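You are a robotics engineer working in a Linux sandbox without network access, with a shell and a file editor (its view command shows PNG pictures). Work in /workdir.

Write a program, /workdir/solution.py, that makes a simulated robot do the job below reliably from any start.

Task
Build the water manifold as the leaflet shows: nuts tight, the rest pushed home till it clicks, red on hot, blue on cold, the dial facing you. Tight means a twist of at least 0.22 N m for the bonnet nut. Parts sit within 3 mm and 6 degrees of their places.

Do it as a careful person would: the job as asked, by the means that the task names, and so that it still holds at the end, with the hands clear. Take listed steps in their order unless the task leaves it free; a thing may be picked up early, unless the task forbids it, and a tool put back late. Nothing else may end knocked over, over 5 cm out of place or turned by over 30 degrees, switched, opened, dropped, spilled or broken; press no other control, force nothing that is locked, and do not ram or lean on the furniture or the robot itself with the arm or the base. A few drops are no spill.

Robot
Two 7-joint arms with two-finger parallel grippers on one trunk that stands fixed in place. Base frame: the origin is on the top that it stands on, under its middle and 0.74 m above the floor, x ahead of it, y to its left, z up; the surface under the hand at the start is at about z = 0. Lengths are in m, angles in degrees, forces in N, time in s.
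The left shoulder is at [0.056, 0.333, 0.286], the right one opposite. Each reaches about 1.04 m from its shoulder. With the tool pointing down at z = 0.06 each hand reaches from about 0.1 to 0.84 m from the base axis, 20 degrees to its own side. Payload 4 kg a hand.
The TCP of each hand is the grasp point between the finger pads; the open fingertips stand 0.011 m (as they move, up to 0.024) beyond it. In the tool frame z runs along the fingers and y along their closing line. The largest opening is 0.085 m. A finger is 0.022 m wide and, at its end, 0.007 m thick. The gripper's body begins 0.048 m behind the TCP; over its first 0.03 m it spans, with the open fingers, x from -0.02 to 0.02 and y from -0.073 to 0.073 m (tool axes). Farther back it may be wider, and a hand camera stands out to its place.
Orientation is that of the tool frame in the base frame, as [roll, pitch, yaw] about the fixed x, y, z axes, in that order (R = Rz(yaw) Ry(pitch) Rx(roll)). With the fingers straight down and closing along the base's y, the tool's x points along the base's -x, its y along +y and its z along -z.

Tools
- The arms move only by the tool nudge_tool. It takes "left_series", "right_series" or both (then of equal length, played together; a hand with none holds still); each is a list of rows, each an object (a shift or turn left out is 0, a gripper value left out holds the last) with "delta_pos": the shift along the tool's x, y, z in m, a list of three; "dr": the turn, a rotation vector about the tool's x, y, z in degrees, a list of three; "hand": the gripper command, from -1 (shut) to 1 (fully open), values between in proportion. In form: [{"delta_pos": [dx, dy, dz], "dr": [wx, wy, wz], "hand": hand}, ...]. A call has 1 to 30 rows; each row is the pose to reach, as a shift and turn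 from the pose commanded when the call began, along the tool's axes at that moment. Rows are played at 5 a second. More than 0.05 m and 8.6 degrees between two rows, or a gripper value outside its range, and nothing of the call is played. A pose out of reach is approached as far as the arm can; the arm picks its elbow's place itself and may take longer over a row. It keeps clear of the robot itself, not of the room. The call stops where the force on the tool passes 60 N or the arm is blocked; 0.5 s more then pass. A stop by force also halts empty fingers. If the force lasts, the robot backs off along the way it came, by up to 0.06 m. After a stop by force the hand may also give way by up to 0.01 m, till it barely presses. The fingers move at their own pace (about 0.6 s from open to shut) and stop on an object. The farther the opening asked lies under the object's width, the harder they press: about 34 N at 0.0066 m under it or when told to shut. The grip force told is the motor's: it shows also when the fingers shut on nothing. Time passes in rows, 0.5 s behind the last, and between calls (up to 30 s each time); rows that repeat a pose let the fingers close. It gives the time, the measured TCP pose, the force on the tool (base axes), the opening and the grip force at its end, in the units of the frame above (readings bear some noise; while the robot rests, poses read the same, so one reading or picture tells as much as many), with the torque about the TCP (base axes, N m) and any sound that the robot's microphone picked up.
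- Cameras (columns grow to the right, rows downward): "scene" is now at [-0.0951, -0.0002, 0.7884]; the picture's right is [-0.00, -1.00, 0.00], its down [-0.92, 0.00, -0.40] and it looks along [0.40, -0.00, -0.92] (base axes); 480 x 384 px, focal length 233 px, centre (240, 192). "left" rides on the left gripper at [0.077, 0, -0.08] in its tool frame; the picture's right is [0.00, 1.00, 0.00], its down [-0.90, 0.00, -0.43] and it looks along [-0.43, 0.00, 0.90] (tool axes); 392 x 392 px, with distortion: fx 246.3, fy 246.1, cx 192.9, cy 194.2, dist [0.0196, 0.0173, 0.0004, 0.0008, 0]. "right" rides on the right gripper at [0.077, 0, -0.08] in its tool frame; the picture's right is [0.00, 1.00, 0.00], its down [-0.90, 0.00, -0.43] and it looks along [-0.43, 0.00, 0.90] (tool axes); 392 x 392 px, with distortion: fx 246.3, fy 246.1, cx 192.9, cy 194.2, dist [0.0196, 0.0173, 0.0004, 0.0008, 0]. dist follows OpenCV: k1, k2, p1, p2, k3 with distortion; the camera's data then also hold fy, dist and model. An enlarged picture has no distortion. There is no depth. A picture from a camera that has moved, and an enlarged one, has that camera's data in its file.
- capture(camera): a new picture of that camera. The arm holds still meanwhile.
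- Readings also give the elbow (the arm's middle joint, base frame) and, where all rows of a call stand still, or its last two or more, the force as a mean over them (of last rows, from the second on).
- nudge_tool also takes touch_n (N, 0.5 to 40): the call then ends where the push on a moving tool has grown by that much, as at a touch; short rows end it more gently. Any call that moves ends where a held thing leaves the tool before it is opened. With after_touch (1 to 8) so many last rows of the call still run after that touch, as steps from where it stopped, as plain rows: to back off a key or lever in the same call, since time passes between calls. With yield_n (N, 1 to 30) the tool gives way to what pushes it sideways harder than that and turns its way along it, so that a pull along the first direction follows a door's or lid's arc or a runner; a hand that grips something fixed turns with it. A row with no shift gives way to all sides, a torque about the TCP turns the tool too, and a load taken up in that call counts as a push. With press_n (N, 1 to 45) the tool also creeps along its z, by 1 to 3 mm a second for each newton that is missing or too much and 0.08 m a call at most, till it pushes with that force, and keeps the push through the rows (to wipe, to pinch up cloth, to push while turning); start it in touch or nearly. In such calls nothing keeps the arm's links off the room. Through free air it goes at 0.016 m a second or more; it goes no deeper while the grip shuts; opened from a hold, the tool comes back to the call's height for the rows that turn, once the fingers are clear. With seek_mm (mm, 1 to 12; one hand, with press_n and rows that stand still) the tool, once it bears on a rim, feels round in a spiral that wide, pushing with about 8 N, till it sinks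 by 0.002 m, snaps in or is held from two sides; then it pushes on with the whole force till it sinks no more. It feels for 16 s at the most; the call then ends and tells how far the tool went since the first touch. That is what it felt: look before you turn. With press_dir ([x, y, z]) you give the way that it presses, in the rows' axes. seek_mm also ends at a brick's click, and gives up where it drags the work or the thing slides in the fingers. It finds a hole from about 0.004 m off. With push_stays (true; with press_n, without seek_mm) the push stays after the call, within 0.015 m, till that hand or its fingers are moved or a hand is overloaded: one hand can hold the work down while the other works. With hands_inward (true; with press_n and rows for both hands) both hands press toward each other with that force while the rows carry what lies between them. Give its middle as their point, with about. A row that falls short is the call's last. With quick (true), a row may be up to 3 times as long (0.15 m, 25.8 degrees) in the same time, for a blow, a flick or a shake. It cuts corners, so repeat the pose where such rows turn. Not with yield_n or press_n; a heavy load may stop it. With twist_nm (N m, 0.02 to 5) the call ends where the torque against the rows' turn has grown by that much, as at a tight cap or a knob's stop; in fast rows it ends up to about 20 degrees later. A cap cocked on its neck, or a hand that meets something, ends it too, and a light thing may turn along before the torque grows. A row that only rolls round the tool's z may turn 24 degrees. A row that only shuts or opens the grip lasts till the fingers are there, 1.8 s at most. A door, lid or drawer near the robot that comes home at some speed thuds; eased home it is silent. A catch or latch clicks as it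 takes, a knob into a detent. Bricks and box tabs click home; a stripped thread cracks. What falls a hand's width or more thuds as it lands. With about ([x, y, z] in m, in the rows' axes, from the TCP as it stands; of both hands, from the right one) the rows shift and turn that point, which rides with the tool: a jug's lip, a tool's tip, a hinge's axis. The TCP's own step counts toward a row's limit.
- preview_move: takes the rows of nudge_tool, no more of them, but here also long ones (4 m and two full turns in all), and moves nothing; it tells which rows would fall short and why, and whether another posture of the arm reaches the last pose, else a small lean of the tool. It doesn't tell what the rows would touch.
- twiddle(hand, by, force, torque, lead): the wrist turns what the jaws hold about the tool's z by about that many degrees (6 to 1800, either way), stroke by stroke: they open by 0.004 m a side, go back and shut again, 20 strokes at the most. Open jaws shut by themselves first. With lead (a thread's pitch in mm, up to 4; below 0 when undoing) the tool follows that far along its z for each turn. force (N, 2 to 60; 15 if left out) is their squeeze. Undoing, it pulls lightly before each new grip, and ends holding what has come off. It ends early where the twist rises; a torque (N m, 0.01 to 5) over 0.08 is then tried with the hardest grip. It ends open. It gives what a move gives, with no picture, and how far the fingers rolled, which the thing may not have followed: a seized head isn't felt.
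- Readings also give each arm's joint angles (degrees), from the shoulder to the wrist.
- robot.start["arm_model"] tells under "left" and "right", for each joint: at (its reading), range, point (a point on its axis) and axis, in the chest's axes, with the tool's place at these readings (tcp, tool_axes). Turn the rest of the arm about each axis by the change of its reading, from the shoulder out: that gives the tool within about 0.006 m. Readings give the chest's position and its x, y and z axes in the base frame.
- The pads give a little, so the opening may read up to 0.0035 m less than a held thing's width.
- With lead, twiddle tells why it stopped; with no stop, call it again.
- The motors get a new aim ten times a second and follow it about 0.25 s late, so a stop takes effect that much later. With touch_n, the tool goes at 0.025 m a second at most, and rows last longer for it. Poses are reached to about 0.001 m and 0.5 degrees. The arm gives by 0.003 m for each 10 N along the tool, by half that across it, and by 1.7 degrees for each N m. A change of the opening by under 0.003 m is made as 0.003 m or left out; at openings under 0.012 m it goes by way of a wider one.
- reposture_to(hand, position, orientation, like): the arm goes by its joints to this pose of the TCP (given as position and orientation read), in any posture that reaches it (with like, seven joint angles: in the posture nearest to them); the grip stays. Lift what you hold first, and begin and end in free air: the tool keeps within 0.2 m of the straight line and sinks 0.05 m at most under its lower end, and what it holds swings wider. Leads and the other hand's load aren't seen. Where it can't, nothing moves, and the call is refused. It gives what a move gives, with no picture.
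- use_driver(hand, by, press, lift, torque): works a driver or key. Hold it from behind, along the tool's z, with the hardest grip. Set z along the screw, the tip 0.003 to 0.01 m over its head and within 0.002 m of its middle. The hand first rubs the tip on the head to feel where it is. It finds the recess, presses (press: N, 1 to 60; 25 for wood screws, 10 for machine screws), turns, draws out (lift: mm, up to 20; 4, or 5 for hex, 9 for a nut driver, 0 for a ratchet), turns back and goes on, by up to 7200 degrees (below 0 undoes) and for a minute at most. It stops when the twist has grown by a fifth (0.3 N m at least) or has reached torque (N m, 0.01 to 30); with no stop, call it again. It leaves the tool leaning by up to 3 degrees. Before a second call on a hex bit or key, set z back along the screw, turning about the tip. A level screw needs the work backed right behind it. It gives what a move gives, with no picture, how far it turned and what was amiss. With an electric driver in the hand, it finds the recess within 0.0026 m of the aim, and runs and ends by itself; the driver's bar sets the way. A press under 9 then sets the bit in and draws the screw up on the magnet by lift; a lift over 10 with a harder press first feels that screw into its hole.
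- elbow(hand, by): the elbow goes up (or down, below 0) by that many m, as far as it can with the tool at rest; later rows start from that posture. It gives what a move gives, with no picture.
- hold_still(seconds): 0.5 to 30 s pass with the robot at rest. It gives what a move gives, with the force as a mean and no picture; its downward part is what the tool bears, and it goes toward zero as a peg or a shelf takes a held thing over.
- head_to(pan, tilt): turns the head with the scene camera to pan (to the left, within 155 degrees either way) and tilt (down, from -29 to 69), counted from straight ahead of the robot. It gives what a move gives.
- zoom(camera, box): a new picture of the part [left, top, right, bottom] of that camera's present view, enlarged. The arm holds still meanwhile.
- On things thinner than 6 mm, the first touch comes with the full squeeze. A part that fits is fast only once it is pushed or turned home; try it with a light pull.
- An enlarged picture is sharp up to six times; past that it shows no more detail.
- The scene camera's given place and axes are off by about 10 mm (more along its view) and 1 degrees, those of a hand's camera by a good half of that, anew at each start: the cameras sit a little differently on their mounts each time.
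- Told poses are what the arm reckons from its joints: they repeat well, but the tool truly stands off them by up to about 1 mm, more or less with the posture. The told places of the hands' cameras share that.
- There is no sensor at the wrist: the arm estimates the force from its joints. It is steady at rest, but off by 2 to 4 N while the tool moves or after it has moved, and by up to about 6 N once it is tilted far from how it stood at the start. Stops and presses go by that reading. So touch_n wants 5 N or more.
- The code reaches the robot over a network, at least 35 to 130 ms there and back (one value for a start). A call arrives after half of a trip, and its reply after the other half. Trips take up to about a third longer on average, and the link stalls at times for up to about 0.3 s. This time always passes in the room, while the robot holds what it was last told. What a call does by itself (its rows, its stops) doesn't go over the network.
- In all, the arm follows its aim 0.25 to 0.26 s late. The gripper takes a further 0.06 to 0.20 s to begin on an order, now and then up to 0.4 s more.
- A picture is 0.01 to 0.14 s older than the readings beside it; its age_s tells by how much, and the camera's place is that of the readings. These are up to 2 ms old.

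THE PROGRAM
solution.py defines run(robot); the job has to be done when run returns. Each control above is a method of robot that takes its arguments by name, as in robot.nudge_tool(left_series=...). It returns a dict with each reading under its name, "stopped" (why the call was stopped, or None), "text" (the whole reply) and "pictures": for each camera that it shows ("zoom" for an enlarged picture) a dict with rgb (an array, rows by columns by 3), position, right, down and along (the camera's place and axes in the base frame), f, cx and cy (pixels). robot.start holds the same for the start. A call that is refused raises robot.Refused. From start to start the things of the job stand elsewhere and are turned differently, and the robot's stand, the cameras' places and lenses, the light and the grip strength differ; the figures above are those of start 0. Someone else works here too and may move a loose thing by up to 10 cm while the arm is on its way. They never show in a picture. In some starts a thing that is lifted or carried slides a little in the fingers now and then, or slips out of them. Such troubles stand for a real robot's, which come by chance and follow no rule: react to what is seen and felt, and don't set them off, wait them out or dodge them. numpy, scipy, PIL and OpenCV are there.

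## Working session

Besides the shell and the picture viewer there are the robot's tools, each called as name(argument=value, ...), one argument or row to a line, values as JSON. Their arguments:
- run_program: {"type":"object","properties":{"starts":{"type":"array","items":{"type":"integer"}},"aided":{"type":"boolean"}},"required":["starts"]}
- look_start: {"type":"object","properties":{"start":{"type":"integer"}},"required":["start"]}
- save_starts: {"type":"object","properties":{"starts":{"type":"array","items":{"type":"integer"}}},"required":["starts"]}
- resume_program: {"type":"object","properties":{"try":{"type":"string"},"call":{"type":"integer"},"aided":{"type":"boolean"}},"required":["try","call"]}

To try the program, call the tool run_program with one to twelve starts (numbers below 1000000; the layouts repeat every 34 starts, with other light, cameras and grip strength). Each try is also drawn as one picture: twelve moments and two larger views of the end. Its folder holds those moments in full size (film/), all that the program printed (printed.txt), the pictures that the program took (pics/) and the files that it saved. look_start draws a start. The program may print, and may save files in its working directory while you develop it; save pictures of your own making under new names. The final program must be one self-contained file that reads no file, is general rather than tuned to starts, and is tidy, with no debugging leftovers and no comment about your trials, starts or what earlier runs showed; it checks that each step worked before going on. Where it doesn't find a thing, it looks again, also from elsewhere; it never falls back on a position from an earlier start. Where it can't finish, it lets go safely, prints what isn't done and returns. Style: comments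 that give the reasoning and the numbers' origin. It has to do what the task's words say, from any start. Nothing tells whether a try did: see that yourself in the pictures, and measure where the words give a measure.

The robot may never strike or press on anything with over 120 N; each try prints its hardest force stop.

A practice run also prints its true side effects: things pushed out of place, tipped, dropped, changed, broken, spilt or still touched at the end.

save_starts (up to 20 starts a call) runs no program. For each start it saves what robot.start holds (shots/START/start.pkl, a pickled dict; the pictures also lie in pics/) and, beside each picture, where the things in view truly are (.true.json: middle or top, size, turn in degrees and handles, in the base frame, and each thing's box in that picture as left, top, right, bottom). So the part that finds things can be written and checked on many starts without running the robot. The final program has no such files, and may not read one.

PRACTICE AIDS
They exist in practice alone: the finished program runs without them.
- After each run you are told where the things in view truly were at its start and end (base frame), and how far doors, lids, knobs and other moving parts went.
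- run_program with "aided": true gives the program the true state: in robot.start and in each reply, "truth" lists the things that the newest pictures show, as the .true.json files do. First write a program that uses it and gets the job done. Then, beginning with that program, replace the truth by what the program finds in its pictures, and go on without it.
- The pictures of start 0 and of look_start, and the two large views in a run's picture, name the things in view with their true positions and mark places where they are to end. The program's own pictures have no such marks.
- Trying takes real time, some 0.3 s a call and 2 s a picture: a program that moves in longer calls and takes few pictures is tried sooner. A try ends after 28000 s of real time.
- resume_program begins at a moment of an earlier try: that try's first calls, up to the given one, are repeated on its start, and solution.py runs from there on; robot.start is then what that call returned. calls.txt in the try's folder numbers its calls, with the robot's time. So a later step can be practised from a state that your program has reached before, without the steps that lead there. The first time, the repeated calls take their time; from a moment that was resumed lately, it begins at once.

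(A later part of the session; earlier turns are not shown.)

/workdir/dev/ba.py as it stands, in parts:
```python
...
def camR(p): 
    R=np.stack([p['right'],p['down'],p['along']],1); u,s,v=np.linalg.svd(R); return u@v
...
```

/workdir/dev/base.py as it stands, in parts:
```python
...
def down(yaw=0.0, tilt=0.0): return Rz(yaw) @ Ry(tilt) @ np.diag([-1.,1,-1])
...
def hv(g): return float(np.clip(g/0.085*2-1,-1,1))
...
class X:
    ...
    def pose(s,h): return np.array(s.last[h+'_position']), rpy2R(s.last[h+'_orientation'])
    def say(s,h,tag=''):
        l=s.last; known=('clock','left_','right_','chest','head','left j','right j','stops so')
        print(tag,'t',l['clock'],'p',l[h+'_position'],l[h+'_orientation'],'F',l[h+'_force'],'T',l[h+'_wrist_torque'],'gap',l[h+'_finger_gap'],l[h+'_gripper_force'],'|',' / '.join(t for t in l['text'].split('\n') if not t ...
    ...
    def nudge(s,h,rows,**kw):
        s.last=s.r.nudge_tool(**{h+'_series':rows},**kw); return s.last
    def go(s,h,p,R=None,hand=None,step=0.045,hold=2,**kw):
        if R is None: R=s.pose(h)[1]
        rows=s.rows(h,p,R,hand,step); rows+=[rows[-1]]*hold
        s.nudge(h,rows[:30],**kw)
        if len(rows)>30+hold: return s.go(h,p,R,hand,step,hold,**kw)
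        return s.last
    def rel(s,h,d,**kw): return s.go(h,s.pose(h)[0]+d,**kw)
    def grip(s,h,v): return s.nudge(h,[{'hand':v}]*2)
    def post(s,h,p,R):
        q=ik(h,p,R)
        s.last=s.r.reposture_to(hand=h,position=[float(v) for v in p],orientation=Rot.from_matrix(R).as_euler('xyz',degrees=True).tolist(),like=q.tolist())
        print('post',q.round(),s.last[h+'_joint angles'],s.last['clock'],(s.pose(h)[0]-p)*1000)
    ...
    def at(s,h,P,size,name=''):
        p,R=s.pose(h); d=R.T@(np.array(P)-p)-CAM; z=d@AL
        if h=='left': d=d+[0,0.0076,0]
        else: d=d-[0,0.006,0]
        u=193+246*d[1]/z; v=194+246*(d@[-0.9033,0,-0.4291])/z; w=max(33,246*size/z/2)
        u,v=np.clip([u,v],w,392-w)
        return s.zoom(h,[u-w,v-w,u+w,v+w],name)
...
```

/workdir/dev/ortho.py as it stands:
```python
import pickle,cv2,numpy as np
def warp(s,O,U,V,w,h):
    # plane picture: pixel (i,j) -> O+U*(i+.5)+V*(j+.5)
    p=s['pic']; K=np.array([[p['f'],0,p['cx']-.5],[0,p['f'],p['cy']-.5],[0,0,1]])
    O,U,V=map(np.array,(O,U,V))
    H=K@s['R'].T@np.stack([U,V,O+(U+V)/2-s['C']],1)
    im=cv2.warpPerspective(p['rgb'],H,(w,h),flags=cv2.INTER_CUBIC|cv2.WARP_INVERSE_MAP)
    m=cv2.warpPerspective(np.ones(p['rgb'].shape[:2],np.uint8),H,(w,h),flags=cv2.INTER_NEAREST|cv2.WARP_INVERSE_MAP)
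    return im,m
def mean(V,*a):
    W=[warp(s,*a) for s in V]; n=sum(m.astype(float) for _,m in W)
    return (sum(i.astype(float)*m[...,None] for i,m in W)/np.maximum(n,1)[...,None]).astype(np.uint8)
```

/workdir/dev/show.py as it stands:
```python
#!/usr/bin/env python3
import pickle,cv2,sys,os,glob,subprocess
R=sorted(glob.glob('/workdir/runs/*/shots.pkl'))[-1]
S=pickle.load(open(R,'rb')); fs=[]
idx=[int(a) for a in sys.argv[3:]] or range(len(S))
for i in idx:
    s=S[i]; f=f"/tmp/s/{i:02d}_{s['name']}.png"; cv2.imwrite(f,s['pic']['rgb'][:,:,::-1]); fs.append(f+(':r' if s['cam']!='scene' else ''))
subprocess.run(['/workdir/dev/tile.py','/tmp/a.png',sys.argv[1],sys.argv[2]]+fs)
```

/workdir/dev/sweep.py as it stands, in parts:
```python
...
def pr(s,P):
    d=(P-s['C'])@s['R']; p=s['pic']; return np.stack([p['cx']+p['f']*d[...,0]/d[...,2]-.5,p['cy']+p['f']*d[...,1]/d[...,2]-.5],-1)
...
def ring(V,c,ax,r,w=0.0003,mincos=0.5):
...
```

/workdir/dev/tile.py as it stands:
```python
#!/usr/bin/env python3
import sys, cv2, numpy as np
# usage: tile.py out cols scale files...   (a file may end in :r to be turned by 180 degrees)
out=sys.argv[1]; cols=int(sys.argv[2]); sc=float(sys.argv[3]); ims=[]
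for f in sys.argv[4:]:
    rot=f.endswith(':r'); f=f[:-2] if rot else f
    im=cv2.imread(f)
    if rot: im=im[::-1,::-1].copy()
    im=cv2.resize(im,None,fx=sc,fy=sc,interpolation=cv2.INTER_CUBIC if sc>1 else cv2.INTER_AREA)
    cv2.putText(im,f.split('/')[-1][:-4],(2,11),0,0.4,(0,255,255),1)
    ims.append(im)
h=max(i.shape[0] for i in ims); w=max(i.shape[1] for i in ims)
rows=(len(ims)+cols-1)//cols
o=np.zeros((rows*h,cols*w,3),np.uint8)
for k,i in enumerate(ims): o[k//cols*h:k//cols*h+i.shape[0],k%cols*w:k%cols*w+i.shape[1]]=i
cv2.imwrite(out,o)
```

resume_program(
  try="006_start0",
  call=11,
  aided=true,
)

```text
start 0: the program ran to its end; ended at 51 s after 14 calls; force stops 0; side effects: none; picture: runs/007_start0/film.png
truly, at the start (base frame, m): valve cartridge middle [0.256, 0.127, 0.026], turned -137.0 degrees; valve cartridge middle [0.224, 0.18, 0.026], turned -85.0 degrees; valve cartridge middle [0.221, -0.384, 0.026], turned -142.0 degrees; valve cartridge middle [0.443, 0.058, 0.026], turned -55.0 degrees; bonnet nut middle [0.141, 0.294, 0.008], turned 175.0 degrees; red pipe stub middle [0.238, -0.157, 0.016], turned -90.0 degrees; bonnet nut middle [0.316, 0.431, 0.008], turned -137.0 degrees; red valve wheel middle [0.488, -0.412, 0.01], turned 21.0 degrees; red pipe stub middle [0.238, 0.249, 0.016], turned -90.0 degrees; bonnet nut middle [0.297, -0.294, 0.008], turned 116.0 degrees; blue valve wheel middle [0.476, 0.497, 0.01], turned -123.0 degrees; blue pipe stub middle [0.238, -0.201, 0.016], turned -90.0 degrees; bonnet nut middle [0.072, -0.241, 0.008], turned -100.0 degrees; blue valve wheel middle [0.284, -0.447, 0.01], turned -48.0 degrees; blue pipe stub middle [0.238, 0.293, 0.016], turned -90.0 degrees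; hammer arrester middle [0.233, 0.429, 0.013], turned -47.0 degrees
truly, at the end (base frame, m): valve cartridge middle [0.375, -0.022, 0.088], turned -138.0 degrees; valve cartridge middle [0.224, 0.18, 0.026], turned -85.0 degrees; valve cartridge middle [0.221, -0.384, 0.026], turned -142.0 degrees; valve cartridge middle [0.443, 0.058, 0.026], turned -55.0 degrees; bonnet nut middle [0.141, 0.294, 0.008], turned 175.0 degrees; red pipe stub middle [0.238, -0.157, 0.016], turned -90.0 degrees; bonnet nut middle [0.316, 0.431, 0.008], turned -137.0 degrees; red valve wheel middle [0.488, -0.412, 0.01], turned 21.0 degrees; red pipe stub middle [0.238, 0.249, 0.016], turned -90.0 degrees; bonnet nut middle [0.297, -0.294, 0.008], turned 116.0 degrees; blue valve wheel middle [0.476, 0.497, 0.01], turned -123.0 degrees; blue pipe stub middle [0.238, -0.201, 0.016], turned -90.0 degrees; bonnet nut middle [0.072, -0.241, 0.008], turned -100.0 degrees; blue valve wheel middle [0.284, -0.447, 0.01], turned -48.0 degrees; blue pipe stub middle [0.238, 0.293, 0.016], turned -90.0 degrees; hammer arrester middle [0.233, 0.429, 0.013], turned -47.0 degrees
post [ -7.  18.  -0. 126. -55.  59. -43.] [-8.4, 18.4, -1.6, 125.5, -55.0, 58.4, -43.2] 35.3 [ 0.05   -0.559  -0.3717]
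watch -90
touch t 37.8 p [0.3746, -0.0228, 0.1195] [179.7, -0.1, -179.7] F [1.2, -1.0, 0.4] T [0.12, 0.26, 0.19] gap 0.014 33.4 | stopped in row 9 (right hand): the force on the tool changed by as much as was asked; the commanded pose now lies on the row's line, as far along as the tool got
press8 t 40.0 p [0.3754, -0.0221, 0.1195] [179.7, 0.0, -179.7] F [0.0, -2.6, 8.5] T [0.09, 0.37, 0.21] gap 0.014 34.2 | 
press14 t 42.2 p [0.3754, -0.0221, 0.1194] [179.7, 0.1, -179.7] F [-1.4, -4.0, 14.3] T [0.04, 0.39, 0.21] gap 0.014 33.9 | 
press20 t 44.4 p [0.3755, -0.0221, 0.1194] [179.6, 0.1, -179.7] F [-2.4, -5.1, 18.4] T [0.04, 0.4, 0.21] gap 0.014 33.8 | 
press28 t 46.6 p [0.3761, -0.0222, 0.1159] [179.7, 0.2, -179.7] F [-5.1, -7.3, 23.1] T [-0.23, 0.21, 0.29] gap 0.014 33.5 | 
open t 49.0 p [0.3758, -0.0222, 0.1157] [179.6, 0.2, -179.7] F [0.3, -1.3, -1.3] T [0.21, 0.0, 0.16] gap 0.0403 0.0 | 
 t 50.4 p [0.3751, -0.0229, 0.1638] [179.6, 0.2, -179.7] F [0.9, -0.8, -1.4] T [-0.04, 0.3, 0.14] gap 0.0403 0.0 | 
[{'name': 'valve cartridge', 'centre': [0.375, -0.022, 0.088], 'size': [0.02, 0.02, 0.052], 'yaw': -138.0, 'tilt': 0, 'foot_top_z': [0.062, 0.114]}]
```

```bash
cd /workdir; dev/show.py 3 1
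```

```text
(no output)
```

View /tmp/a.png

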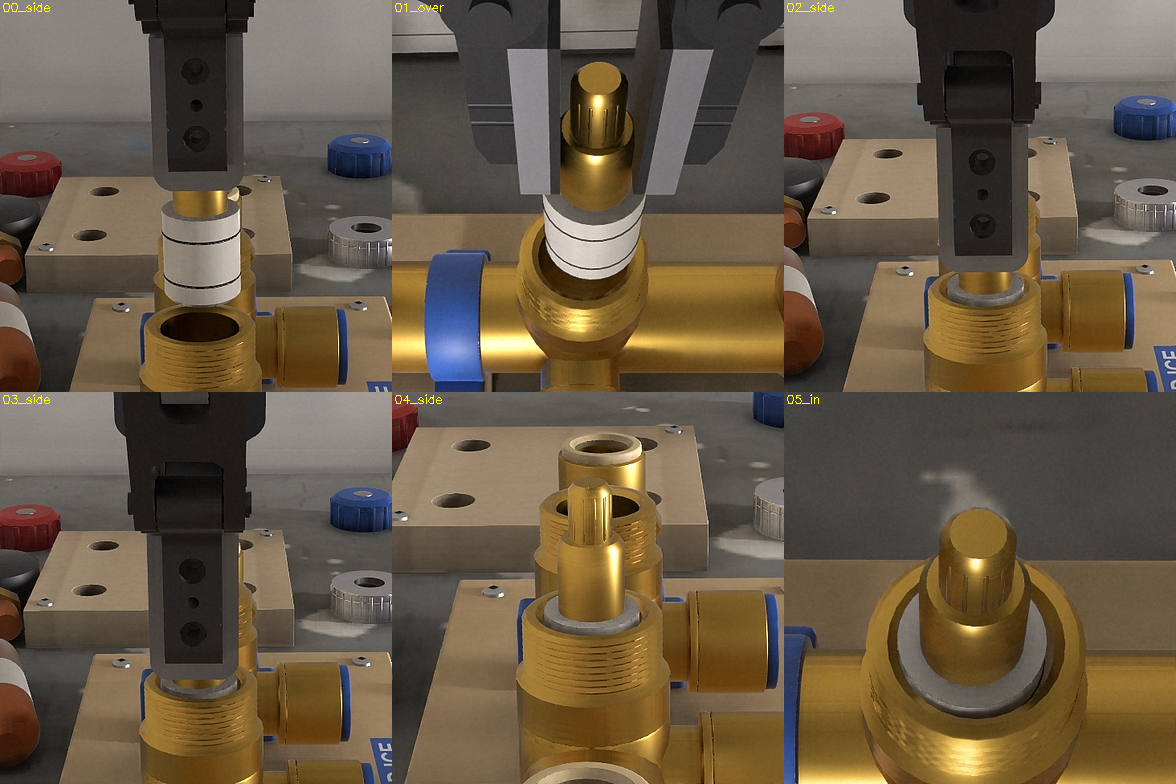

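```bash
cd /workdir; cat dev/base.py > solution.py; cat >> solution.py <<'EOF'
def run(robot):
    x=X(robot); h='right'; V=np.array([0.37485,-0.02287,0.085])
    x.grip(h,-1)
    x.go(h,V+[0,0,0.04],down(0),step=0.005,touch_n=6,hold=0); x.say(h,'touch')
    for f in (15,25,35,45):
        x.nudge(h,[{}]*8,press_n=f); x.say(h,'press%d'%f)
    print(x.last['text'], x.last.keys())
    x.rel(h,[0,0,0.06]); x.say(h)
    x.at('left',V+[0,0,0.01],0.08,'side')
    print([t for t in x.shots[-1]['truth'] if t['centre'][2]>0.05])
EOF
cat runs/007_start0/calls.txt | tail -16
```

```text
10 26.2 s nudge_tool
11 27.4 s nudge_tool
12 35.3 s reposture_to
13 35.4 s zoom
14 35.5 s zoom
15 37.8 s nudge_tool
16 37.9 s zoom
17 40.0 s nudge_tool
18 42.2 s nudge_tool
19 44.4 s nudge_tool
20 46.6 s nudge_tool
21 46.7 s zoom
22 49.0 s nudge_tool
23 50.4 s nudge_tool
24 50.4 s zoom
25 50.5 s zoom
```

resume_program(
  try="007_start0",
  call=25,
  aided=true,
)

```text
start 0: the program ran to its end; ended at 64 s after 8 calls; force stops 0; side effects: none; picture: runs/008_start0/film.png
truly, at the start (base frame, m): valve cartridge middle [0.256, 0.127, 0.026], turned -137.0 degrees; valve cartridge middle [0.224, 0.18, 0.026], turned -85.0 degrees; valve cartridge middle [0.221, -0.384, 0.026], turned -142.0 degrees; valve cartridge middle [0.443, 0.058, 0.026], turned -55.0 degrees; bonnet nut middle [0.141, 0.294, 0.008], turned 175.0 degrees; red pipe stub middle [0.238, -0.157, 0.016], turned -90.0 degrees; bonnet nut middle [0.316, 0.431, 0.008], turned -137.0 degrees; red valve wheel middle [0.488, -0.412, 0.01], turned 21.0 degrees; red pipe stub middle [0.238, 0.249, 0.016], turned -90.0 degrees; bonnet nut middle [0.297, -0.294, 0.008], turned 116.0 degrees; blue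 valve wheel middle [0.476, 0.497, 0.01], turned -123.0 degrees; blue pipe stub middle [0.238, -0.201, 0.016], turned -90.0 degrees; bonnet nut middle [0.072, -0.241, 0.008], turned -100.0 degrees; blue valve wheel middle [0.284, -0.447, 0.01], turned -48.0 degrees; blue pipe stub middle [0.238, 0.293, 0.016], turned -90.0 degrees; hammer arrester middle [0.233, 0.429, 0.013], turned -47.0 degrees
truly, at the end (base frame, m): valve cartridge middle [0.375, -0.022, 0.088], turned -138.0 degrees; valve cartridge middle [0.224, 0.18, 0.026], turned -85.0 degrees; valve cartridge middle [0.221, -0.384, 0.026], turned -142.0 degrees; valve cartridge middle [0.443, 0.058, 0.026], turned -55.0 degrees; bonnet nut middle [0.141, 0.294, 0.008], turned 175.0 degrees; red valve wheel middle [0.142, 0.394, 0.01], turned -90.0 degrees; red pipe stub middle [0.238, -0.157, 0.016], turned -90.0 degrees; bonnet nut middle [0.316, 0.431, 0.008], turned -137.0 degrees; red valve wheel middle [0.488, -0.412, 0.01], turned 21.0 degrees; red pipe stub middle [0.238, 0.249, 0.016], turned -90.0 degrees; bonnet nut middle [0.297, -0.294, 0.008], turned 116.0 degrees; blue valve wheel middle [0.476, 0.497, 0.01], turned -123.0 degrees; blue pipe stub middle [0.238, -0.201, 0.016], turned -90.0 degrees; bonnet nut middle [0.072, -0.241, 0.008], turned -100.0 degrees; blue valve wheel middle [0.284, -0.447, 0.01], turned -48.0 degrees; blue pipe stub middle [0.238, 0.293, 0.016], turned -90.0 degrees
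touch t 54.0 p [0.3753, -0.0224, 0.1379] [179.9, 0.0, -179.9] F [0.8, -0.2, 0.2] T [0.08, 0.12, 0.0] gap 0.0 24.3 | stopped in row 8 (right hand): the force on the tool changed by as much as was asked; the commanded pose now lies on the row's line, as far along as the tool got
press15 t 56.2 p [0.3756, -0.0221, 0.1379] [179.9, 0.1, -180.0] F [-2.1, -4.1, 13.9] T [0.15, 0.17, -0.04] gap 0.0 24.0 | 
press25 t 58.4 p [0.3756, -0.0221, 0.1379] [179.7, 0.3, -180.0] F [-3.7, -5.6, 25.4] T [0.14, 0.19, -0.03] gap 0.0 23.8 | 
press35 t 60.6 p [0.3756, -0.022, 0.1378] [179.6, 0.4, 180.0] F [-5.9, -7.8, 35.4] T [0.06, 0.21, -0.03] gap 0.0 23.9 | 
press45 t 62.8 p [0.3757, -0.0219, 0.1378] [179.6, 0.5, 180.0] F [-8.0, -9.9, 45.5] T [0.0, 0.29, -0.06] gap 0.0 23.7 | 
clock: 62.8
left_position: [0.3747, 0.1485, 0.2133]
left_orientation: [179.7, 45.2, 89.5]
left_force: [1.7, 2.1, 0.5]
left_mean force: [1.62, 2.22, 0.43]
left_wrist_torque: [0.02, 0.03, -0.22]
left_finger_gap: 0.0851
left_gripper_force: 0.0
left_joint angles: [-8.4, 18.4, -1.7, 125.6, -55.0, 58.4, -43.2]
left_elbow: [0.19, 0.355, 0.6849]
right_position: [0.3757, -0.0219, 0.1378]
right_orientation: [179.6, 0.5, 180.0]
right_force: [-8.0, -9.9, 45.5]
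right_mean force: [-7.73, -9.77, 44.29]
right_wrist_torque: [0.0, 0.29, -0.06]
right_finger_gap: 0.0
right_gripper_force: 23.7
right_joint angles: [41.0, 28.9, -4.5, 102.6, 2.9, 48.1, 133.1]
right_elbow: [0.217, -0.2011, 0.654]
right joints allow a turn about the tool's z of: [360.0, -100.0]
chest position: [-0.0, 0.0001, 0.2859]
chest axes: [[1.0, 0.0, 0.0006], [0.0, 1.0, 0.0], [-0.0006, 0.0, 1.0]]
head pan, tilt: [-0.2, 66.5] dict_keys(['stopped', 'text', 'clock', 'left_position', 'left_orientation', 'left_force', 'left_mean force', 'left_wrist_torque', 'left_finger_gap', 'left_gripper_force', 'left_joint angles', 'left_elbow', 'right_position', 'right_orientation', 'right_force', 'right_mean force', 'right_wrist_torque', 'right_finger_gap', 'right_gripper_force', 'right_joint angles', 'right_elbow', "right joints allow a turn about the tool's z of", 'chest position', 'chest axes', 'head pan, tilt', 'truth', 'pictures'])
 t 64.1 p [0.3756, -0.0224, 0.1754] [179.8, 0.0, 180.0] F [0.2, -1.9, -0.2] T [0.23, 0.12, 0.0] gap 0.0 23.9 | 
[{'name': 'valve cartridge', 'centre': [0.375, -0.022, 0.088], 'size': [0.02, 0.02, 0.052], 'yaw': -138.0, 'tilt': 0, 'foot_top_z': [0.062, 0.114]}]
```

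```bash
cd /workdir; cat dev/base.py > solution.py; cat >> solution.py <<'EOF'
def run(robot):
    x=X(robot); h='right'; V=np.array([0.37485,-0.02287,0.085])
    x.last=robot.hold_still(seconds=1); x.say(h,'still')
    x.grip(h,hv(0.04)); x.go(h,V+[0,0,0.035],down(0)); x.grip(h,-1); x.say(h,'grip')
    x.rel(h,[0,0,0.004],step=0.001); x.say(h,'pull')
    x.go(h,V+[0,0,0.03],down(0),step=0.003,touch_n=12,hold=0); x.say(h,'back')
    x.grip(h,hv(0.04)); x.say(h); x.rel(h,[0,0,0.08]); x.say(h,'up')
    N=np.array([0.297,-0.294,0])
    x.go(h,N+[0,0,0.2],down(-45),hand=hv(0.06)); x.go(h,N+[0,0,0.05],down(-45)); x.say(h)
    x.go(h,N+[0,0,0.0255],down(-45),touch_n=8); x.say(h); x.grip(h,-1); x.say(h,'grip')
    x.rel(h,[0,0,0.15]); x.at(h,x.pose(h)[0]-[0,0,0.02],0.07,'held')
    x.go(h,V+[0,0,0.08],down(0)); x.go(h,V+[0,0,0.06],down(0)); x.say(h,'over')
    x.at('left',V+[0,0,0.03],0.1,'side')
    x.go(h,V+[0,0,0.0],down(0),step=0.005,touch_n=6,hold=0); x.say(h,'touch')
    x.at('left',V+[0,0,0.01],0.08,'side')
    for k in range(4):
        x.last=robot.twiddle(hand=h,by=720,lead=1.5,torque=0.3,force=20); x.say(h,'tw')
        r=x.at('left',V+[0,0,0.01],0.08,'side')
        print([t for t in r['truth'] if t['centre'][2]>0.05 and 'nut' in t['name']])
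EOF
```

```text
(no output)
```

resume_program(
  try="008_start0",
  call=33,
  aided=true,
)

```text
start 0: the program ran to its end; ended at 206 s after 27 calls; force stops 0; side effects: none; picture: runs/009_start0/film.png
truly, at the start (base frame, m): valve cartridge middle [0.256, 0.127, 0.026], turned -137.0 degrees; valve cartridge middle [0.224, 0.18, 0.026], turned -85.0 degrees; valve cartridge middle [0.221, -0.384, 0.026], turned -142.0 degrees; valve cartridge middle [0.443, 0.058, 0.026], turned -55.0 degrees; bonnet nut middle [0.141, 0.294, 0.008], turned 175.0 degrees; red pipe stub middle [0.238, -0.157, 0.016], turned -90.0 degrees; bonnet nut middle [0.316, 0.431, 0.008], turned -137.0 degrees; red valve wheel middle [0.488, -0.412, 0.01], turned 21.0 degrees; red pipe stub middle [0.238, 0.249, 0.016], turned -90.0 degrees; bonnet nut middle [0.297, -0.294, 0.008], turned 116.0 degrees; blue valve wheel middle [0.476, 0.497, 0.01], turned -123.0 degrees; blue pipe stub middle [0.238, -0.201, 0.016], turned -90.0 degrees; bonnet nut middle [0.072, -0.241, 0.008], turned -100.0 degrees; blue valve wheel middle [0.284, -0.447, 0.01], turned -48.0 degrees; blue pipe stub middle [0.238, 0.293, 0.016], turned -90.0 degrees; hammer arrester middle [0.233, 0.429, 0.013], turned -47.0 degrees
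truly, at the end (base frame, m): valve cartridge middle [0.375, -0.023, 0.088], turned -139.0 degrees; valve cartridge middle [0.224, 0.18, 0.026], turned -85.0 degrees; valve cartridge middle [0.221, -0.384, 0.026], turned -142.0 degrees; valve cartridge middle [0.443, 0.058, 0.026], turned -55.0 degrees; bonnet nut middle [0.141, 0.294, 0.008], turned 175.0 degrees; red pipe stub middle [0.238, -0.157, 0.016], turned -90.0 degrees; bonnet nut middle [0.316, 0.431, 0.008], turned -137.0 degrees; red valve wheel middle [0.488, -0.412, 0.01], turned 21.0 degrees; red pipe stub middle [0.238, 0.249, 0.016], turned -90.0 degrees; bonnet nut middle [0.375, -0.023, 0.082], turned 142.0 degrees; blue valve wheel middle [0.476, 0.497, 0.01], turned -123.0 degrees; blue pipe stub middle [0.238, -0.201, 0.016], turned -90.0 degrees; bonnet nut middle [0.072, -0.241, 0.008], turned -100.0 degrees; blue valve wheel middle [0.284, -0.447, 0.01], turned -48.0 degrees; blue pipe stub middle [0.238, 0.293, 0.016], turned -90.0 degrees; hammer arrester middle [0.233, 0.429, 0.013], turned -47.0 degrees
ht hand): the force on the tool changed by as much as was asked; the commanded pose now lies on the row's line, as far along as the tool got
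 t 74.6 p [0.3746, -0.0225, 0.12] [-179.8, 0.1, 180.0] F [0.3, -1.2, -0.8] T [0.2, 0.15, 0.12] gap 0.0403 0.0 | 
up t 76.0 p [0.3751, -0.0228, 0.2002] [-179.9, 0.1, 180.0] F [0.8, -0.3, -1.5] T [0.18, 0.25, -0.1] gap 0.0403 0.0 | 
 t 80.1 p [0.2972, -0.2943, 0.0508] [180.0, 0.1, 134.8] F [0.4, -0.3, -1.4] T [0.05, -0.04, -0.01] gap 0.0605 0.0 | 
 t 82.3 p [0.2974, -0.2932, 0.0251] [-180.0, 0.1, 135.3] F [0.1, -0.4, 1.1] T [0.02, -0.11, 0.2] gap 0.0605 0.2 | 
grip t 83.7 p [0.2976, -0.2931, 0.0251] [-180.0, 0.1, 135.3] F [0.5, -0.5, 1.4] T [0.07, -0.02, 0.22] gap 0.0371 33.8 | 
over t 89.1 p [0.3752, -0.0233, 0.1452] [-179.8, -0.1, 179.9] F [0.4, -0.2, -1.0] T [0.0, 0.14, 0.25] gap 0.0371 33.7 | 
touch t 91.9 p [0.3749, -0.0229, 0.1045] [-179.8, 0.3, 179.9] F [0.3, -0.9, -0.5] T [0.16, 0.2, 0.17] gap 0.0367 32.6 | stopped in row 10 (right hand): the force on the tool changed by as much as was asked; the commanded pose now lies on the row's line, as far along as the tool got
tw t 141.8 p [0.375, -0.0227, 0.1018] [179.5, -0.3, -0.3] F [1.6, -1.3, -0.5] T [0.2, 0.26, 0.09] gap 0.0553 0.1 | fingers rolled: 720.0 / strokes: 5
[{'name': 'bonnet nut', 'centre': [0.375, -0.023, 0.084], 'size': [0.038, 0.038, 0.015], 'yaw': 164.0, 'tilt': 0, 'foot_top_z': [0.076, 0.091]}]
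tw t 181.8 p [0.3744, -0.0227, 0.1001] [179.5, -0.5, -17.2] F [-0.5, -1.1, -1.1] T [0.09, -0.12, 0.11] gap 0.0553 0.0 | fingers rolled: 363.0 / strokes: 5 / stopped: the twist at the wrist rose to the torque asked for
[{'name': 'bonnet nut', 'centre': [0.375, -0.023, 0.082], 'size': [0.038, 0.038, 0.015], 'yaw': 147.0, 'tilt': 0, 'foot_top_z': [0.075, 0.09]}]
tw t 193.6 p [0.374, -0.0226, 0.0999] [179.7, -0.5, -18.8] F [1.7, -1.5, 0.6] T [0.16, 0.37, 0.13] gap 0.0553 0.0 | fingers rolled: 1.0 / strokes: 2 / stopped: the twist at the wrist rose to the torque asked for
[{'name': 'bonnet nut', 'centre': [0.375, -0.023, 0.082], 'size': [0.038, 0.038, 0.015], 'yaw': 146.0, 'tilt': 0, 'foot_top_z': [0.075, 0.09]}]
tw t 205.4 p [0.3739, -0.0225, 0.0997] [179.8, -0.4, -21.6] F [2.1, -0.7, -1.1] T [-0.04, 0.3, 0.09] gap 0.0553 0.0 | fingers rolled: 1.0 / strokes: 2 / stopped: the twist at the wrist rose to the torque asked for
[{'name': 'bonnet nut', 'centre': [0.375, -0.023, 0.082], 'size': [0.038, 0.038, 0.015], 'yaw': 142.0, 'tilt': 0, 'foot_top_z': [0.075, 0.09]}]
```

```bash
cd /workdir; dev/show.py 4 0.9
```

```text
(no output)
```

View /tmp/a.png

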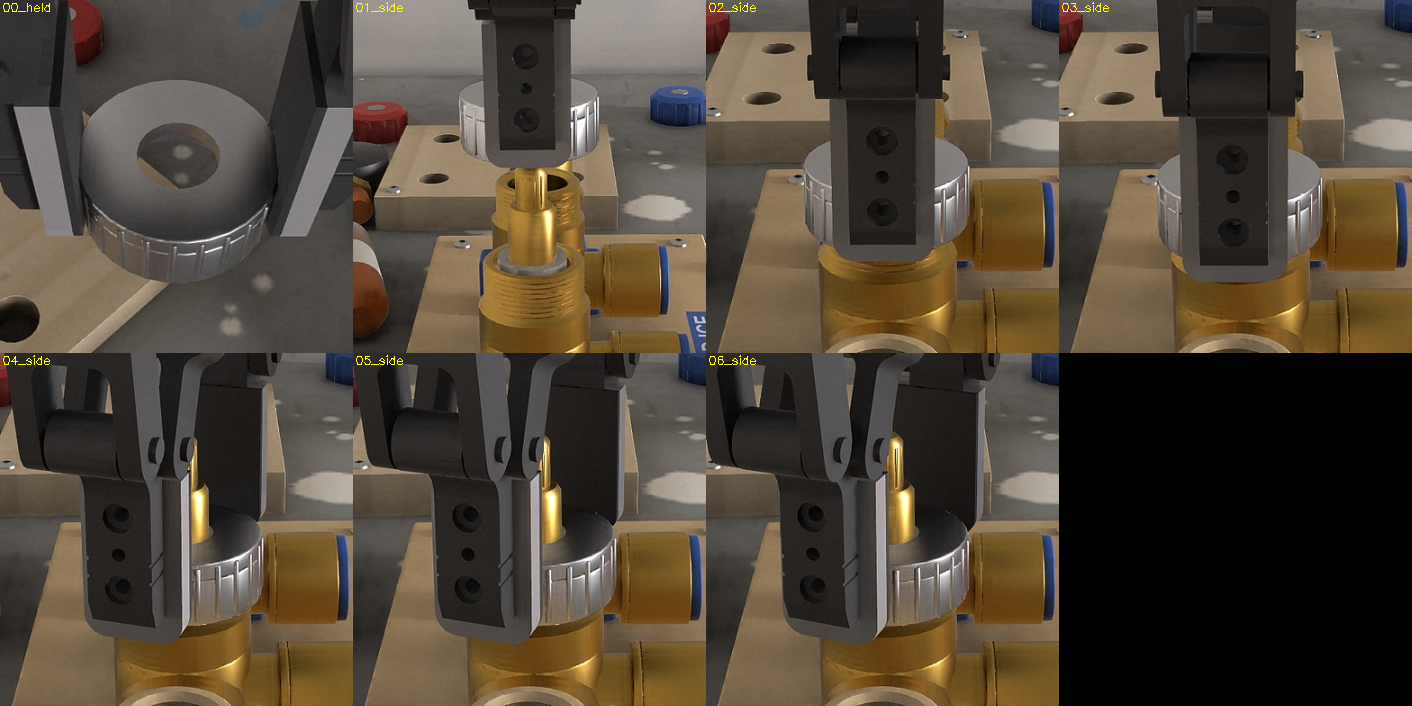

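```bash
cd /workdir; head -5 runs/009_start0/printed.txt | cut -c1-200; tail -2 runs/009_start0/calls.txt; cat dev/base.py > solution.py; cat >> solution.py <<'EOF'
def run(robot):
    x=X(robot); h='right'; V=np.array([0.37485,-0.02287,0.085])
    def tr(n): print([(t['centre'],t['yaw'],t['tilt']) for t in x.last['truth'] if t['centre'][2]>0.04 and n in t['name']])
    x.grip(h,-1); x.say(h,'grip')
    for k in range(2):
        for a in (2,2,2,2,2,2):
            x.nudge(h,[{'dr':[0,0,a/2]},{'dr':[0,0,a]},{'dr':[0,0,a]},{'dr':[0,0,a]}]); print(x.last[h+'_orientation'][2],x.last[h+'_wrist_torque'][2],end=' ; ')
        x.say(h); x.at('left',V,0.08); tr('nut')
    x.grip(h,hv(0.055)); x.say(h); x.rel(h,[0,0,0.1])
    N=np.array([0.284,-0.447,0])
    x.post(h,N+[0.02,0,0.2],down(-45)); x.go(h,N+[0,0,0.06],down(-45),hand=hv(0.06)); x.say(h)
    x.go(h,N+[0,0,0.0275],down(-45),touch_n=8); x.say(h); x.grip(h,-1); x.say(h,'grip')
    x.go(h,N+[0.04,0,0.2]); x.at(h,x.pose(h)[0]-[0,0,0.02],0.07,'held')
    x.go(h,V+[0,0,0.1],down(0)); x.go(h,V+[0,0,0.07],down(0)); x.say(h,'over')
    x.at('left',V+[0,0,0.03],0.1,'side')
    x.go(h,V+[0,0,0.0],down(0),step=0.005,touch_n=6,hold=0); x.say(h,'touch')
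    for f in (8,12,16,20):
        x.nudge(h,[{}]*8,press_n=f); x.say(h,'press%d'%f)
    x.at('left',V+[0,0,0.02],0.08,'side');
    x.grip(h,hv(0.055)); x.rel(h,[0,0,0.05]); x.say(h); x.grip(h,-1)
    x.go(h,V+[0,0,0.03],down(0),step=0.005,touch_n=6,hold=0); x.say(h,'touch')
    for f in (20,35):
        x.nudge(h,[{}]*8,press_n=f); x.say(h,'press%d'%f)
    x.rel(h,[0,0,0.08]); x.say(h)
    x.at('left',V+[0,0,0.02],0.08,'side'); print([t for t in x.shots[-1]['truth'] if t['centre'][2]>0.05])
EOF
```

```text
still t 65.8 p [0.3757, -0.0221, 0.1751] [179.9, 0.0, 180.0] F [0.4, -1.9, -0.1] T [0.23, 0.15, -0.02] gap 0.0 24.2 | 
grip t 69.9 p [0.3744, -0.0232, 0.1204] [-179.9, -0.2, 179.9] F [0.7, -1.2, -1.1] T [0.14, 0.13, 0.16] gap 0.014 33.9 | 
pull t 71.9 p [0.3742, -0.0232, 0.1239] [-179.9, -0.2, 179.9] F [0.2, -1.1, -1.6] T [0.12, 0.12, 0.06] gap 0.014 33.7 | 
back t 73.4 p [0.3746, -0.0224, 0.1201] [-179.8, 0.1, 180.0] F [-0.1, -1.4, 0.0] T [0.19, 0.15, 0.11] gap 0.014 33.6 | stopped in row 3 (right hand): the force on the tool changed by as much as was as
 t 74.6 p [0.3746, -0.0225, 0.12] [-179.8, 0.1, 180.0] F [0.3, -1.2, -0.8] T [0.2, 0.15, 0.12] gap 0.0403 0.0 | 
59 205.4 s twiddle
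60 205.5 s zoom
```

resume_program(
  try="009_start0",
  call=60,
  aided=true,
)

```text
start 0: the program ran to its end; ended at 275 s after 40 calls; force stops 0; side effects: none; picture: runs/010_start0/film.png
truly, at the start (base frame, m): valve cartridge middle [0.256, 0.127, 0.026], turned -137.0 degrees; valve cartridge middle [0.224, 0.18, 0.026], turned -85.0 degrees; valve cartridge middle [0.221, -0.384, 0.026], turned -142.0 degrees; valve cartridge middle [0.443, 0.058, 0.026], turned -55.0 degrees; bonnet nut middle [0.141, 0.294, 0.008], turned 175.0 degrees; red pipe stub middle [0.238, -0.157, 0.016], turned -90.0 degrees; bonnet nut middle [0.316, 0.431, 0.008], turned -137.0 degrees; red valve wheel middle [0.488, -0.412, 0.01], turned 21.0 degrees; red pipe stub middle [0.238, 0.249, 0.016], turned -90.0 degrees; bonnet nut middle [0.297, -0.294, 0.008], turned 116.0 degrees; blue valve wheel middle [0.476, 0.497, 0.01], turned -123.0 degrees; blue pipe stub middle [0.238, -0.201, 0.016], turned -90.0 degrees; bonnet nut middle [0.072, -0.241, 0.008], turned -100.0 degrees; blue valve wheel middle [0.284, -0.447, 0.01], turned -48.0 degrees; blue pipe stub middle [0.238, 0.293, 0.016], turned -90.0 degrees; hammer arrester middle [0.233, 0.429, 0.013], turned -47.0 degrees
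truly, at the end (base frame, m): valve cartridge middle [0.375, -0.023, 0.088], turned -139.0 degrees; valve cartridge middle [0.224, 0.18, 0.026], turned -85.0 degrees; valve cartridge middle [0.221, -0.384, 0.026], turned -142.0 degrees; valve cartridge middle [0.443, 0.058, 0.026], turned -55.0 degrees; bonnet nut middle [0.141, 0.294, 0.008], turned 175.0 degrees; red pipe stub middle [0.238, -0.157, 0.016], turned -90.0 degrees; bonnet nut middle [0.316, 0.431, 0.008], turned -137.0 degrees; red valve wheel middle [0.488, -0.412, 0.01], turned 21.0 degrees; red pipe stub middle [0.238, 0.249, 0.016], turned -90.0 degrees; bonnet nut middle [0.375, -0.023, 0.082], turned 138.0 degrees; blue valve wheel middle [0.476, 0.497, 0.01], turned -123.0 degrees; blue pipe stub middle [0.238, -0.201, 0.016], turned -90.0 degrees; bonnet nut middle [0.072, -0.241, 0.008], turned -100.0 degrees; blue valve wheel middle [0.375, -0.023, 0.112], turned -3.0 degrees; blue pipe stub middle [0.238, 0.293, 0.016], turned -90.0 degrees; hammer arrester middle [0.233, 0.429, 0.013], turned -47.0 degrees
, 154.4] 240.4 [ 0.1 -0.1 -0.1]
 t 242.2 p [0.2836, -0.4469, 0.06] [-179.8, 0.1, 135.0] F [1.2, -0.9, -0.8] T [0.17, 0.23, 0.17] gap 0.0598 0.0 | 
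 t 244.4 p [0.284, -0.4471, 0.0276] [-179.8, 0.1, 135.0] F [0.4, -1.0, -1.1] T [0.03, 0.03, 0.13] gap 0.0598 0.2 | 
grip t 245.8 p [0.2841, -0.4474, 0.0277] [179.9, -0.1, 134.9] F [0.1, -0.1, -1.2] T [-0.12, -0.01, 0.05] gap 0.0388 33.6 | 
over t 251.9 p [0.375, -0.0228, 0.1547] [179.7, 0.0, 179.7] F [1.6, -0.9, -1.6] T [0.18, 0.35, -0.04] gap 0.0388 33.9 | 
touch t 254.0 p [0.3751, -0.0228, 0.1308] [179.7, 0.0, 179.7] F [-0.1, 0.4, 0.2] T [0.04, -0.02, 0.06] gap 0.0388 33.7 | stopped in row 7 (right hand): the force on the tool changed by as much as was asked; the commanded pose now lies on the row's line, as far along as the tool got
press8 t 256.1 p [0.3754, -0.0224, 0.1306] [179.7, 0.0, 179.7] F [-1.3, -1.3, 8.3] T [0.0, 0.05, 0.04] gap 0.0388 33.3 | 
press12 t 258.3 p [0.3756, -0.022, 0.1306] [179.8, 0.3, 179.8] F [0.7, -1.3, 11.6] T [0.01, 0.2, 0.06] gap 0.0388 33.8 | 
press16 t 260.5 p [0.3756, -0.0219, 0.1305] [179.8, 0.4, 179.8] F [0.1, -2.3, 15.8] T [-0.01, 0.2, 0.06] gap 0.0388 33.7 | 
press20 t 262.7 p [0.3756, -0.0219, 0.1304] [179.9, 0.5, 179.8] F [-0.6, -3.3, 19.8] T [-0.02, 0.18, 0.06] gap 0.0388 33.7 | 
 t 266.1 p [0.3749, -0.0227, 0.1709] [-179.8, 0.1, 179.9] F [0.4, -1.0, -0.6] T [0.09, 0.17, -0.07] gap 0.0549 0.0 | 
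touch t 269.5 p [0.3742, -0.0223, 0.1462] [-179.8, 0.1, 179.9] F [0.1, -0.8, 1.1] T [0.04, 0.16, 0.08] gap 0.0 27.1 | stopped in row 7 (right hand): the force on the tool changed by as much as was asked; the commanded pose now lies on the row's line, as far along as the tool got
press20 t 271.7 p [0.3745, -0.0223, 0.1458] [179.9, 0.1, -180.0] F [-4.6, -5.2, 19.7] T [-0.14, 0.4, -0.06] gap 0.0 23.6 | 
press35 t 273.9 p [0.3748, -0.0225, 0.1449] [179.9, 0.2, -179.9] F [-6.0, -9.5, 34.3] T [-0.11, 0.58, 0.09] gap 0.0 23.6 | heard: snap
 t 275.3 p [0.3753, -0.0229, 0.2086] [179.7, 0.2, -180.0] F [0.0, -1.5, -1.0] T [0.33, -0.03, -0.09] gap 0.0 27.0 | 
[{'name': 'valve cartridge', 'centre': [0.375, -0.023, 0.088], 'size': [0.02, 0.02, 0.052], 'yaw': -139.0, 'tilt': 0, 'foot_top_z': [0.062, 0.114]}, {'name': 'bonnet nut', 'centre': [0.375, -0.023, 0.082], 'size': [0.038, 0.038, 0.015], 'yaw': 138.0, 'tilt': 0, 'foot_top_z': [0.075, 0.09]}, {'name': 'blue valve wheel', 'centre': [0.375, -0.023, 0.112], 'size': [0.039, 0.039, 0.019], 'yaw': -3.0, 'tilt': 0, 'foot_top_z': [0.102, 0.121]}]
```

```bash
cd /workdir; head -5 runs/010_start0/printed.txt | cut -c1-420; python3 - <<'EOF'
import sys; sys.path.insert(0,'/workdir/dev')
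from sweep import *
from ba import camR
from scipy.spatial.transform import Rotation as Rot
V,e=pickle.load(open('/tmp/cal.pkl','rb'))
def load(f):
    S=pickle.load(open(f,'rb'))
    for s in S:
        k=e[int(s['cam']=='left')]; R0=camR(s['pic']); s['R']=R0@Rot.from_rotvec(k[3:]).as_matrix(); s['C']=s['pic']['position']+R0@k[:3]
    return S
S=load('runs/004_start0/shots.pkl'); s=S[3]
im=cv2.resize(s['pic']['rgb'][110:290,40:220],None,fx=4,fy=4,interpolation=cv2.INTER_CUBIC); im=np.clip(im*1.8,0,255).astype(np.uint8)
a=np.linspace(0,2*np.pi,24,endpoint=False)
for z,c in ((0.0832,(0,255,0)),(0.062,(255,0,255)),(0.055,(0,255,255))):
    for u in pr(s,np.c_[0.37485+0.0105*np.cos(a),-0.02287+0.0105*np.sin(a),a*0+z]):
        cv2.circle(im,tuple(int(v) for v in (u+.5-[40,110])*4),2,c,-1)
cv2.imwrite('/tmp/a.png',im[:,:,::-1])
W=[S[0],S[1],S[2]]+load('runs/007_start0/shots.pkl')[4:5]
for y in (-0.0229,-0.0897):
    for r in (0.0085,0.012): print(ring(W[:2],np.array([0.335,y,0.05]),[-1,0,0],r,mincos=0.2))
EOF
```

```text
grip t 206.9 p [0.3738, -0.0219, 0.0995] [179.8, -0.4, -21.6] F [1.6, -1.2, -1.1] T [0.36, 0.12, 0.12] gap 0.0367 33.7 | 
-23.0 0.48 ; -24.7 0.61 ; -26.7 0.6 ; -28.7 0.52 ; -30.8 0.52 ; -33.1 0.51 ;  t 215.2 p [0.3734, -0.0214, 0.0992] [179.9, -0.4, -33.1] F [0.3, -0.6, -0.4] T [-0.06, 0.36, 0.51] gap 0.0374 33.7 | 
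[([0.375, -0.023, 0.082], 139.0, 0)]
-34.9 0.45 ; -37.0 0.31 ; -39.1 0.32 ; -41.4 0.18 ; -43.1 0.34 ; -45.1 0.45 ;  t 224.3 p [0.3741, -0.0216, 0.0994] [-179.9, -0.3, -45.1] F [1.8, 0.8, -0.4] T [-0.18, 0.33, 0.45] gap 0.0381 34.0 | 
[([0.375, -0.023, 0.082], 138.0, 0)]
(array([332.6 , -21.79,  49.35,   8.62]), np.float64(4.34), 2)
(array([331.8 , -21.18,  48.02,  10.63]), np.float64(4.74), 2)
(array([331.19, -82.34,  57.03,   0.43]), np.float64(6.08), 2)
(array([334.78, -88.78,  46.8 ,  13.08]), np.float64(4.2), 2)
```

View /tmp/a.png

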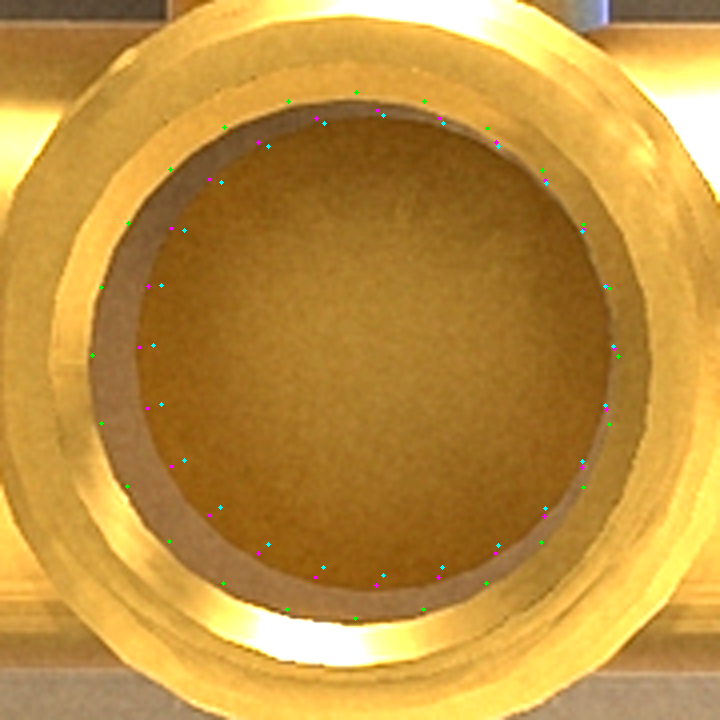

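```bash
cd /workdir; cat >> dev/sweep.py <<'EOF'
from ba import camR
from scipy.spatial.transform import Rotation as Rot
def load(f,e=None):
    if e is None: e=pickle.load(open('/tmp/cal.pkl','rb'))[1]
    S=pickle.load(open(f,'rb'))
    for s in S:
        k=e[int(s['cam']=='left')]*(s['cam']!='scene'); R0=camR(s['pic']); s['R']=R0@Rot.from_rotvec(k[3:]).as_matrix(); s['C']=s['pic']['position']+R0@k[:3]
    return S
def grid(V,O,U,W,u0,u1,v0,v1,ppm,step=10,gain=1):
    """plane picture with mm ticks: u along U, v along W"""
    O,U,W=(np.array(a,float) for a in (O,U,W)); w=int((u1-u0)*ppm); h=int((v1-v0)*ppm)
    im=mean(V,O+(U*u0+W*v0)/1000,U/ppm/1000,W/ppm/1000,w,h); im=np.clip(im*float(gain),0,255).astype(np.uint8)
    for u in range(-(-u0//step)*step,u1,step):
        for v in range(-(-v0//step)*step,v1,step): cv2.circle(im,(int((u-u0)*ppm),int((v-v0)*ppm)),1,(0,255,0),-1)
        cv2.putText(im,str(u),(int((u-u0)*ppm)-6,10),0,0.33,(255,255,0))
    for v in range(-(-v0//step)*step,v1,step): cv2.putText(im,str(v),(0,int((v-v0)*ppm)+3),0,0.33,(255,255,0))
    return im
def stack(rows,f='/tmp/a.png'):
    R=[]
    for r in rows:
        h=max(i.shape[0] for i in r); R.append(np.hstack([np.pad(i,((0,h-i.shape[0]),(0,4),(0,0))) for i in r]))
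    w=max(i.shape[1] for i in R); cv2.imwrite(f,np.vstack([np.pad(i,((0,4),(0,w-i.shape[1]),(0,0))) for i in R])[:,:,::-1])
EOF
cp /tmp/cal.pkl dev/cal0.pkl; python3 - <<'EOF'
import sys; sys.path.insert(0,'/workdir/dev')
from sweep import *
S=load('runs/004_start0/shots.pkl'); T=load('runs/007_start0/shots.pkl'); N=load('runs/009_start0/shots.pkl'); W=load('runs/010_start0/shots.pkl')
a=np.radians(-74)
stack([[grid([S[9]],[0.462,-0.172,0.013],[np.cos(-a-0*a)*1*np.sign(1)*np.cos(0),np.sin(a),0],[-np.sin(a),np.cos(a),0],-55,55,-20,20,5),
  grid([S[8]],[0.485,-0.30,0.011],[0,1,0],[1,0,0],-30,70,-30,35,5,gain=1.5)],
 [grid([T[0]],[0.3742,-0.0233,0.1503-0.0577],[-1,0,0],[0,0,-1],-20,20,-60,10,6),grid([T[4]],[0.37485,-0.02287,0],[-1,0,0],[0,0,-1],-25,50,-120,-45,6),
  grid([W[-1]],[0.37485,-0.02287,0],[-1,0,0],[0,0,-1],-25,50,-130,-55,6)],
 [grid([S[1]],[0.3335,-0.056,0.0],[0,1,0],[0,0,1],-50,50,30,70,5), grid([S[2]],[0.37485,-0.056,0.05],[0,1,0],[1,0,0],-60,60,-50,20,5)]])
EOF
```

```text
(no output)
```

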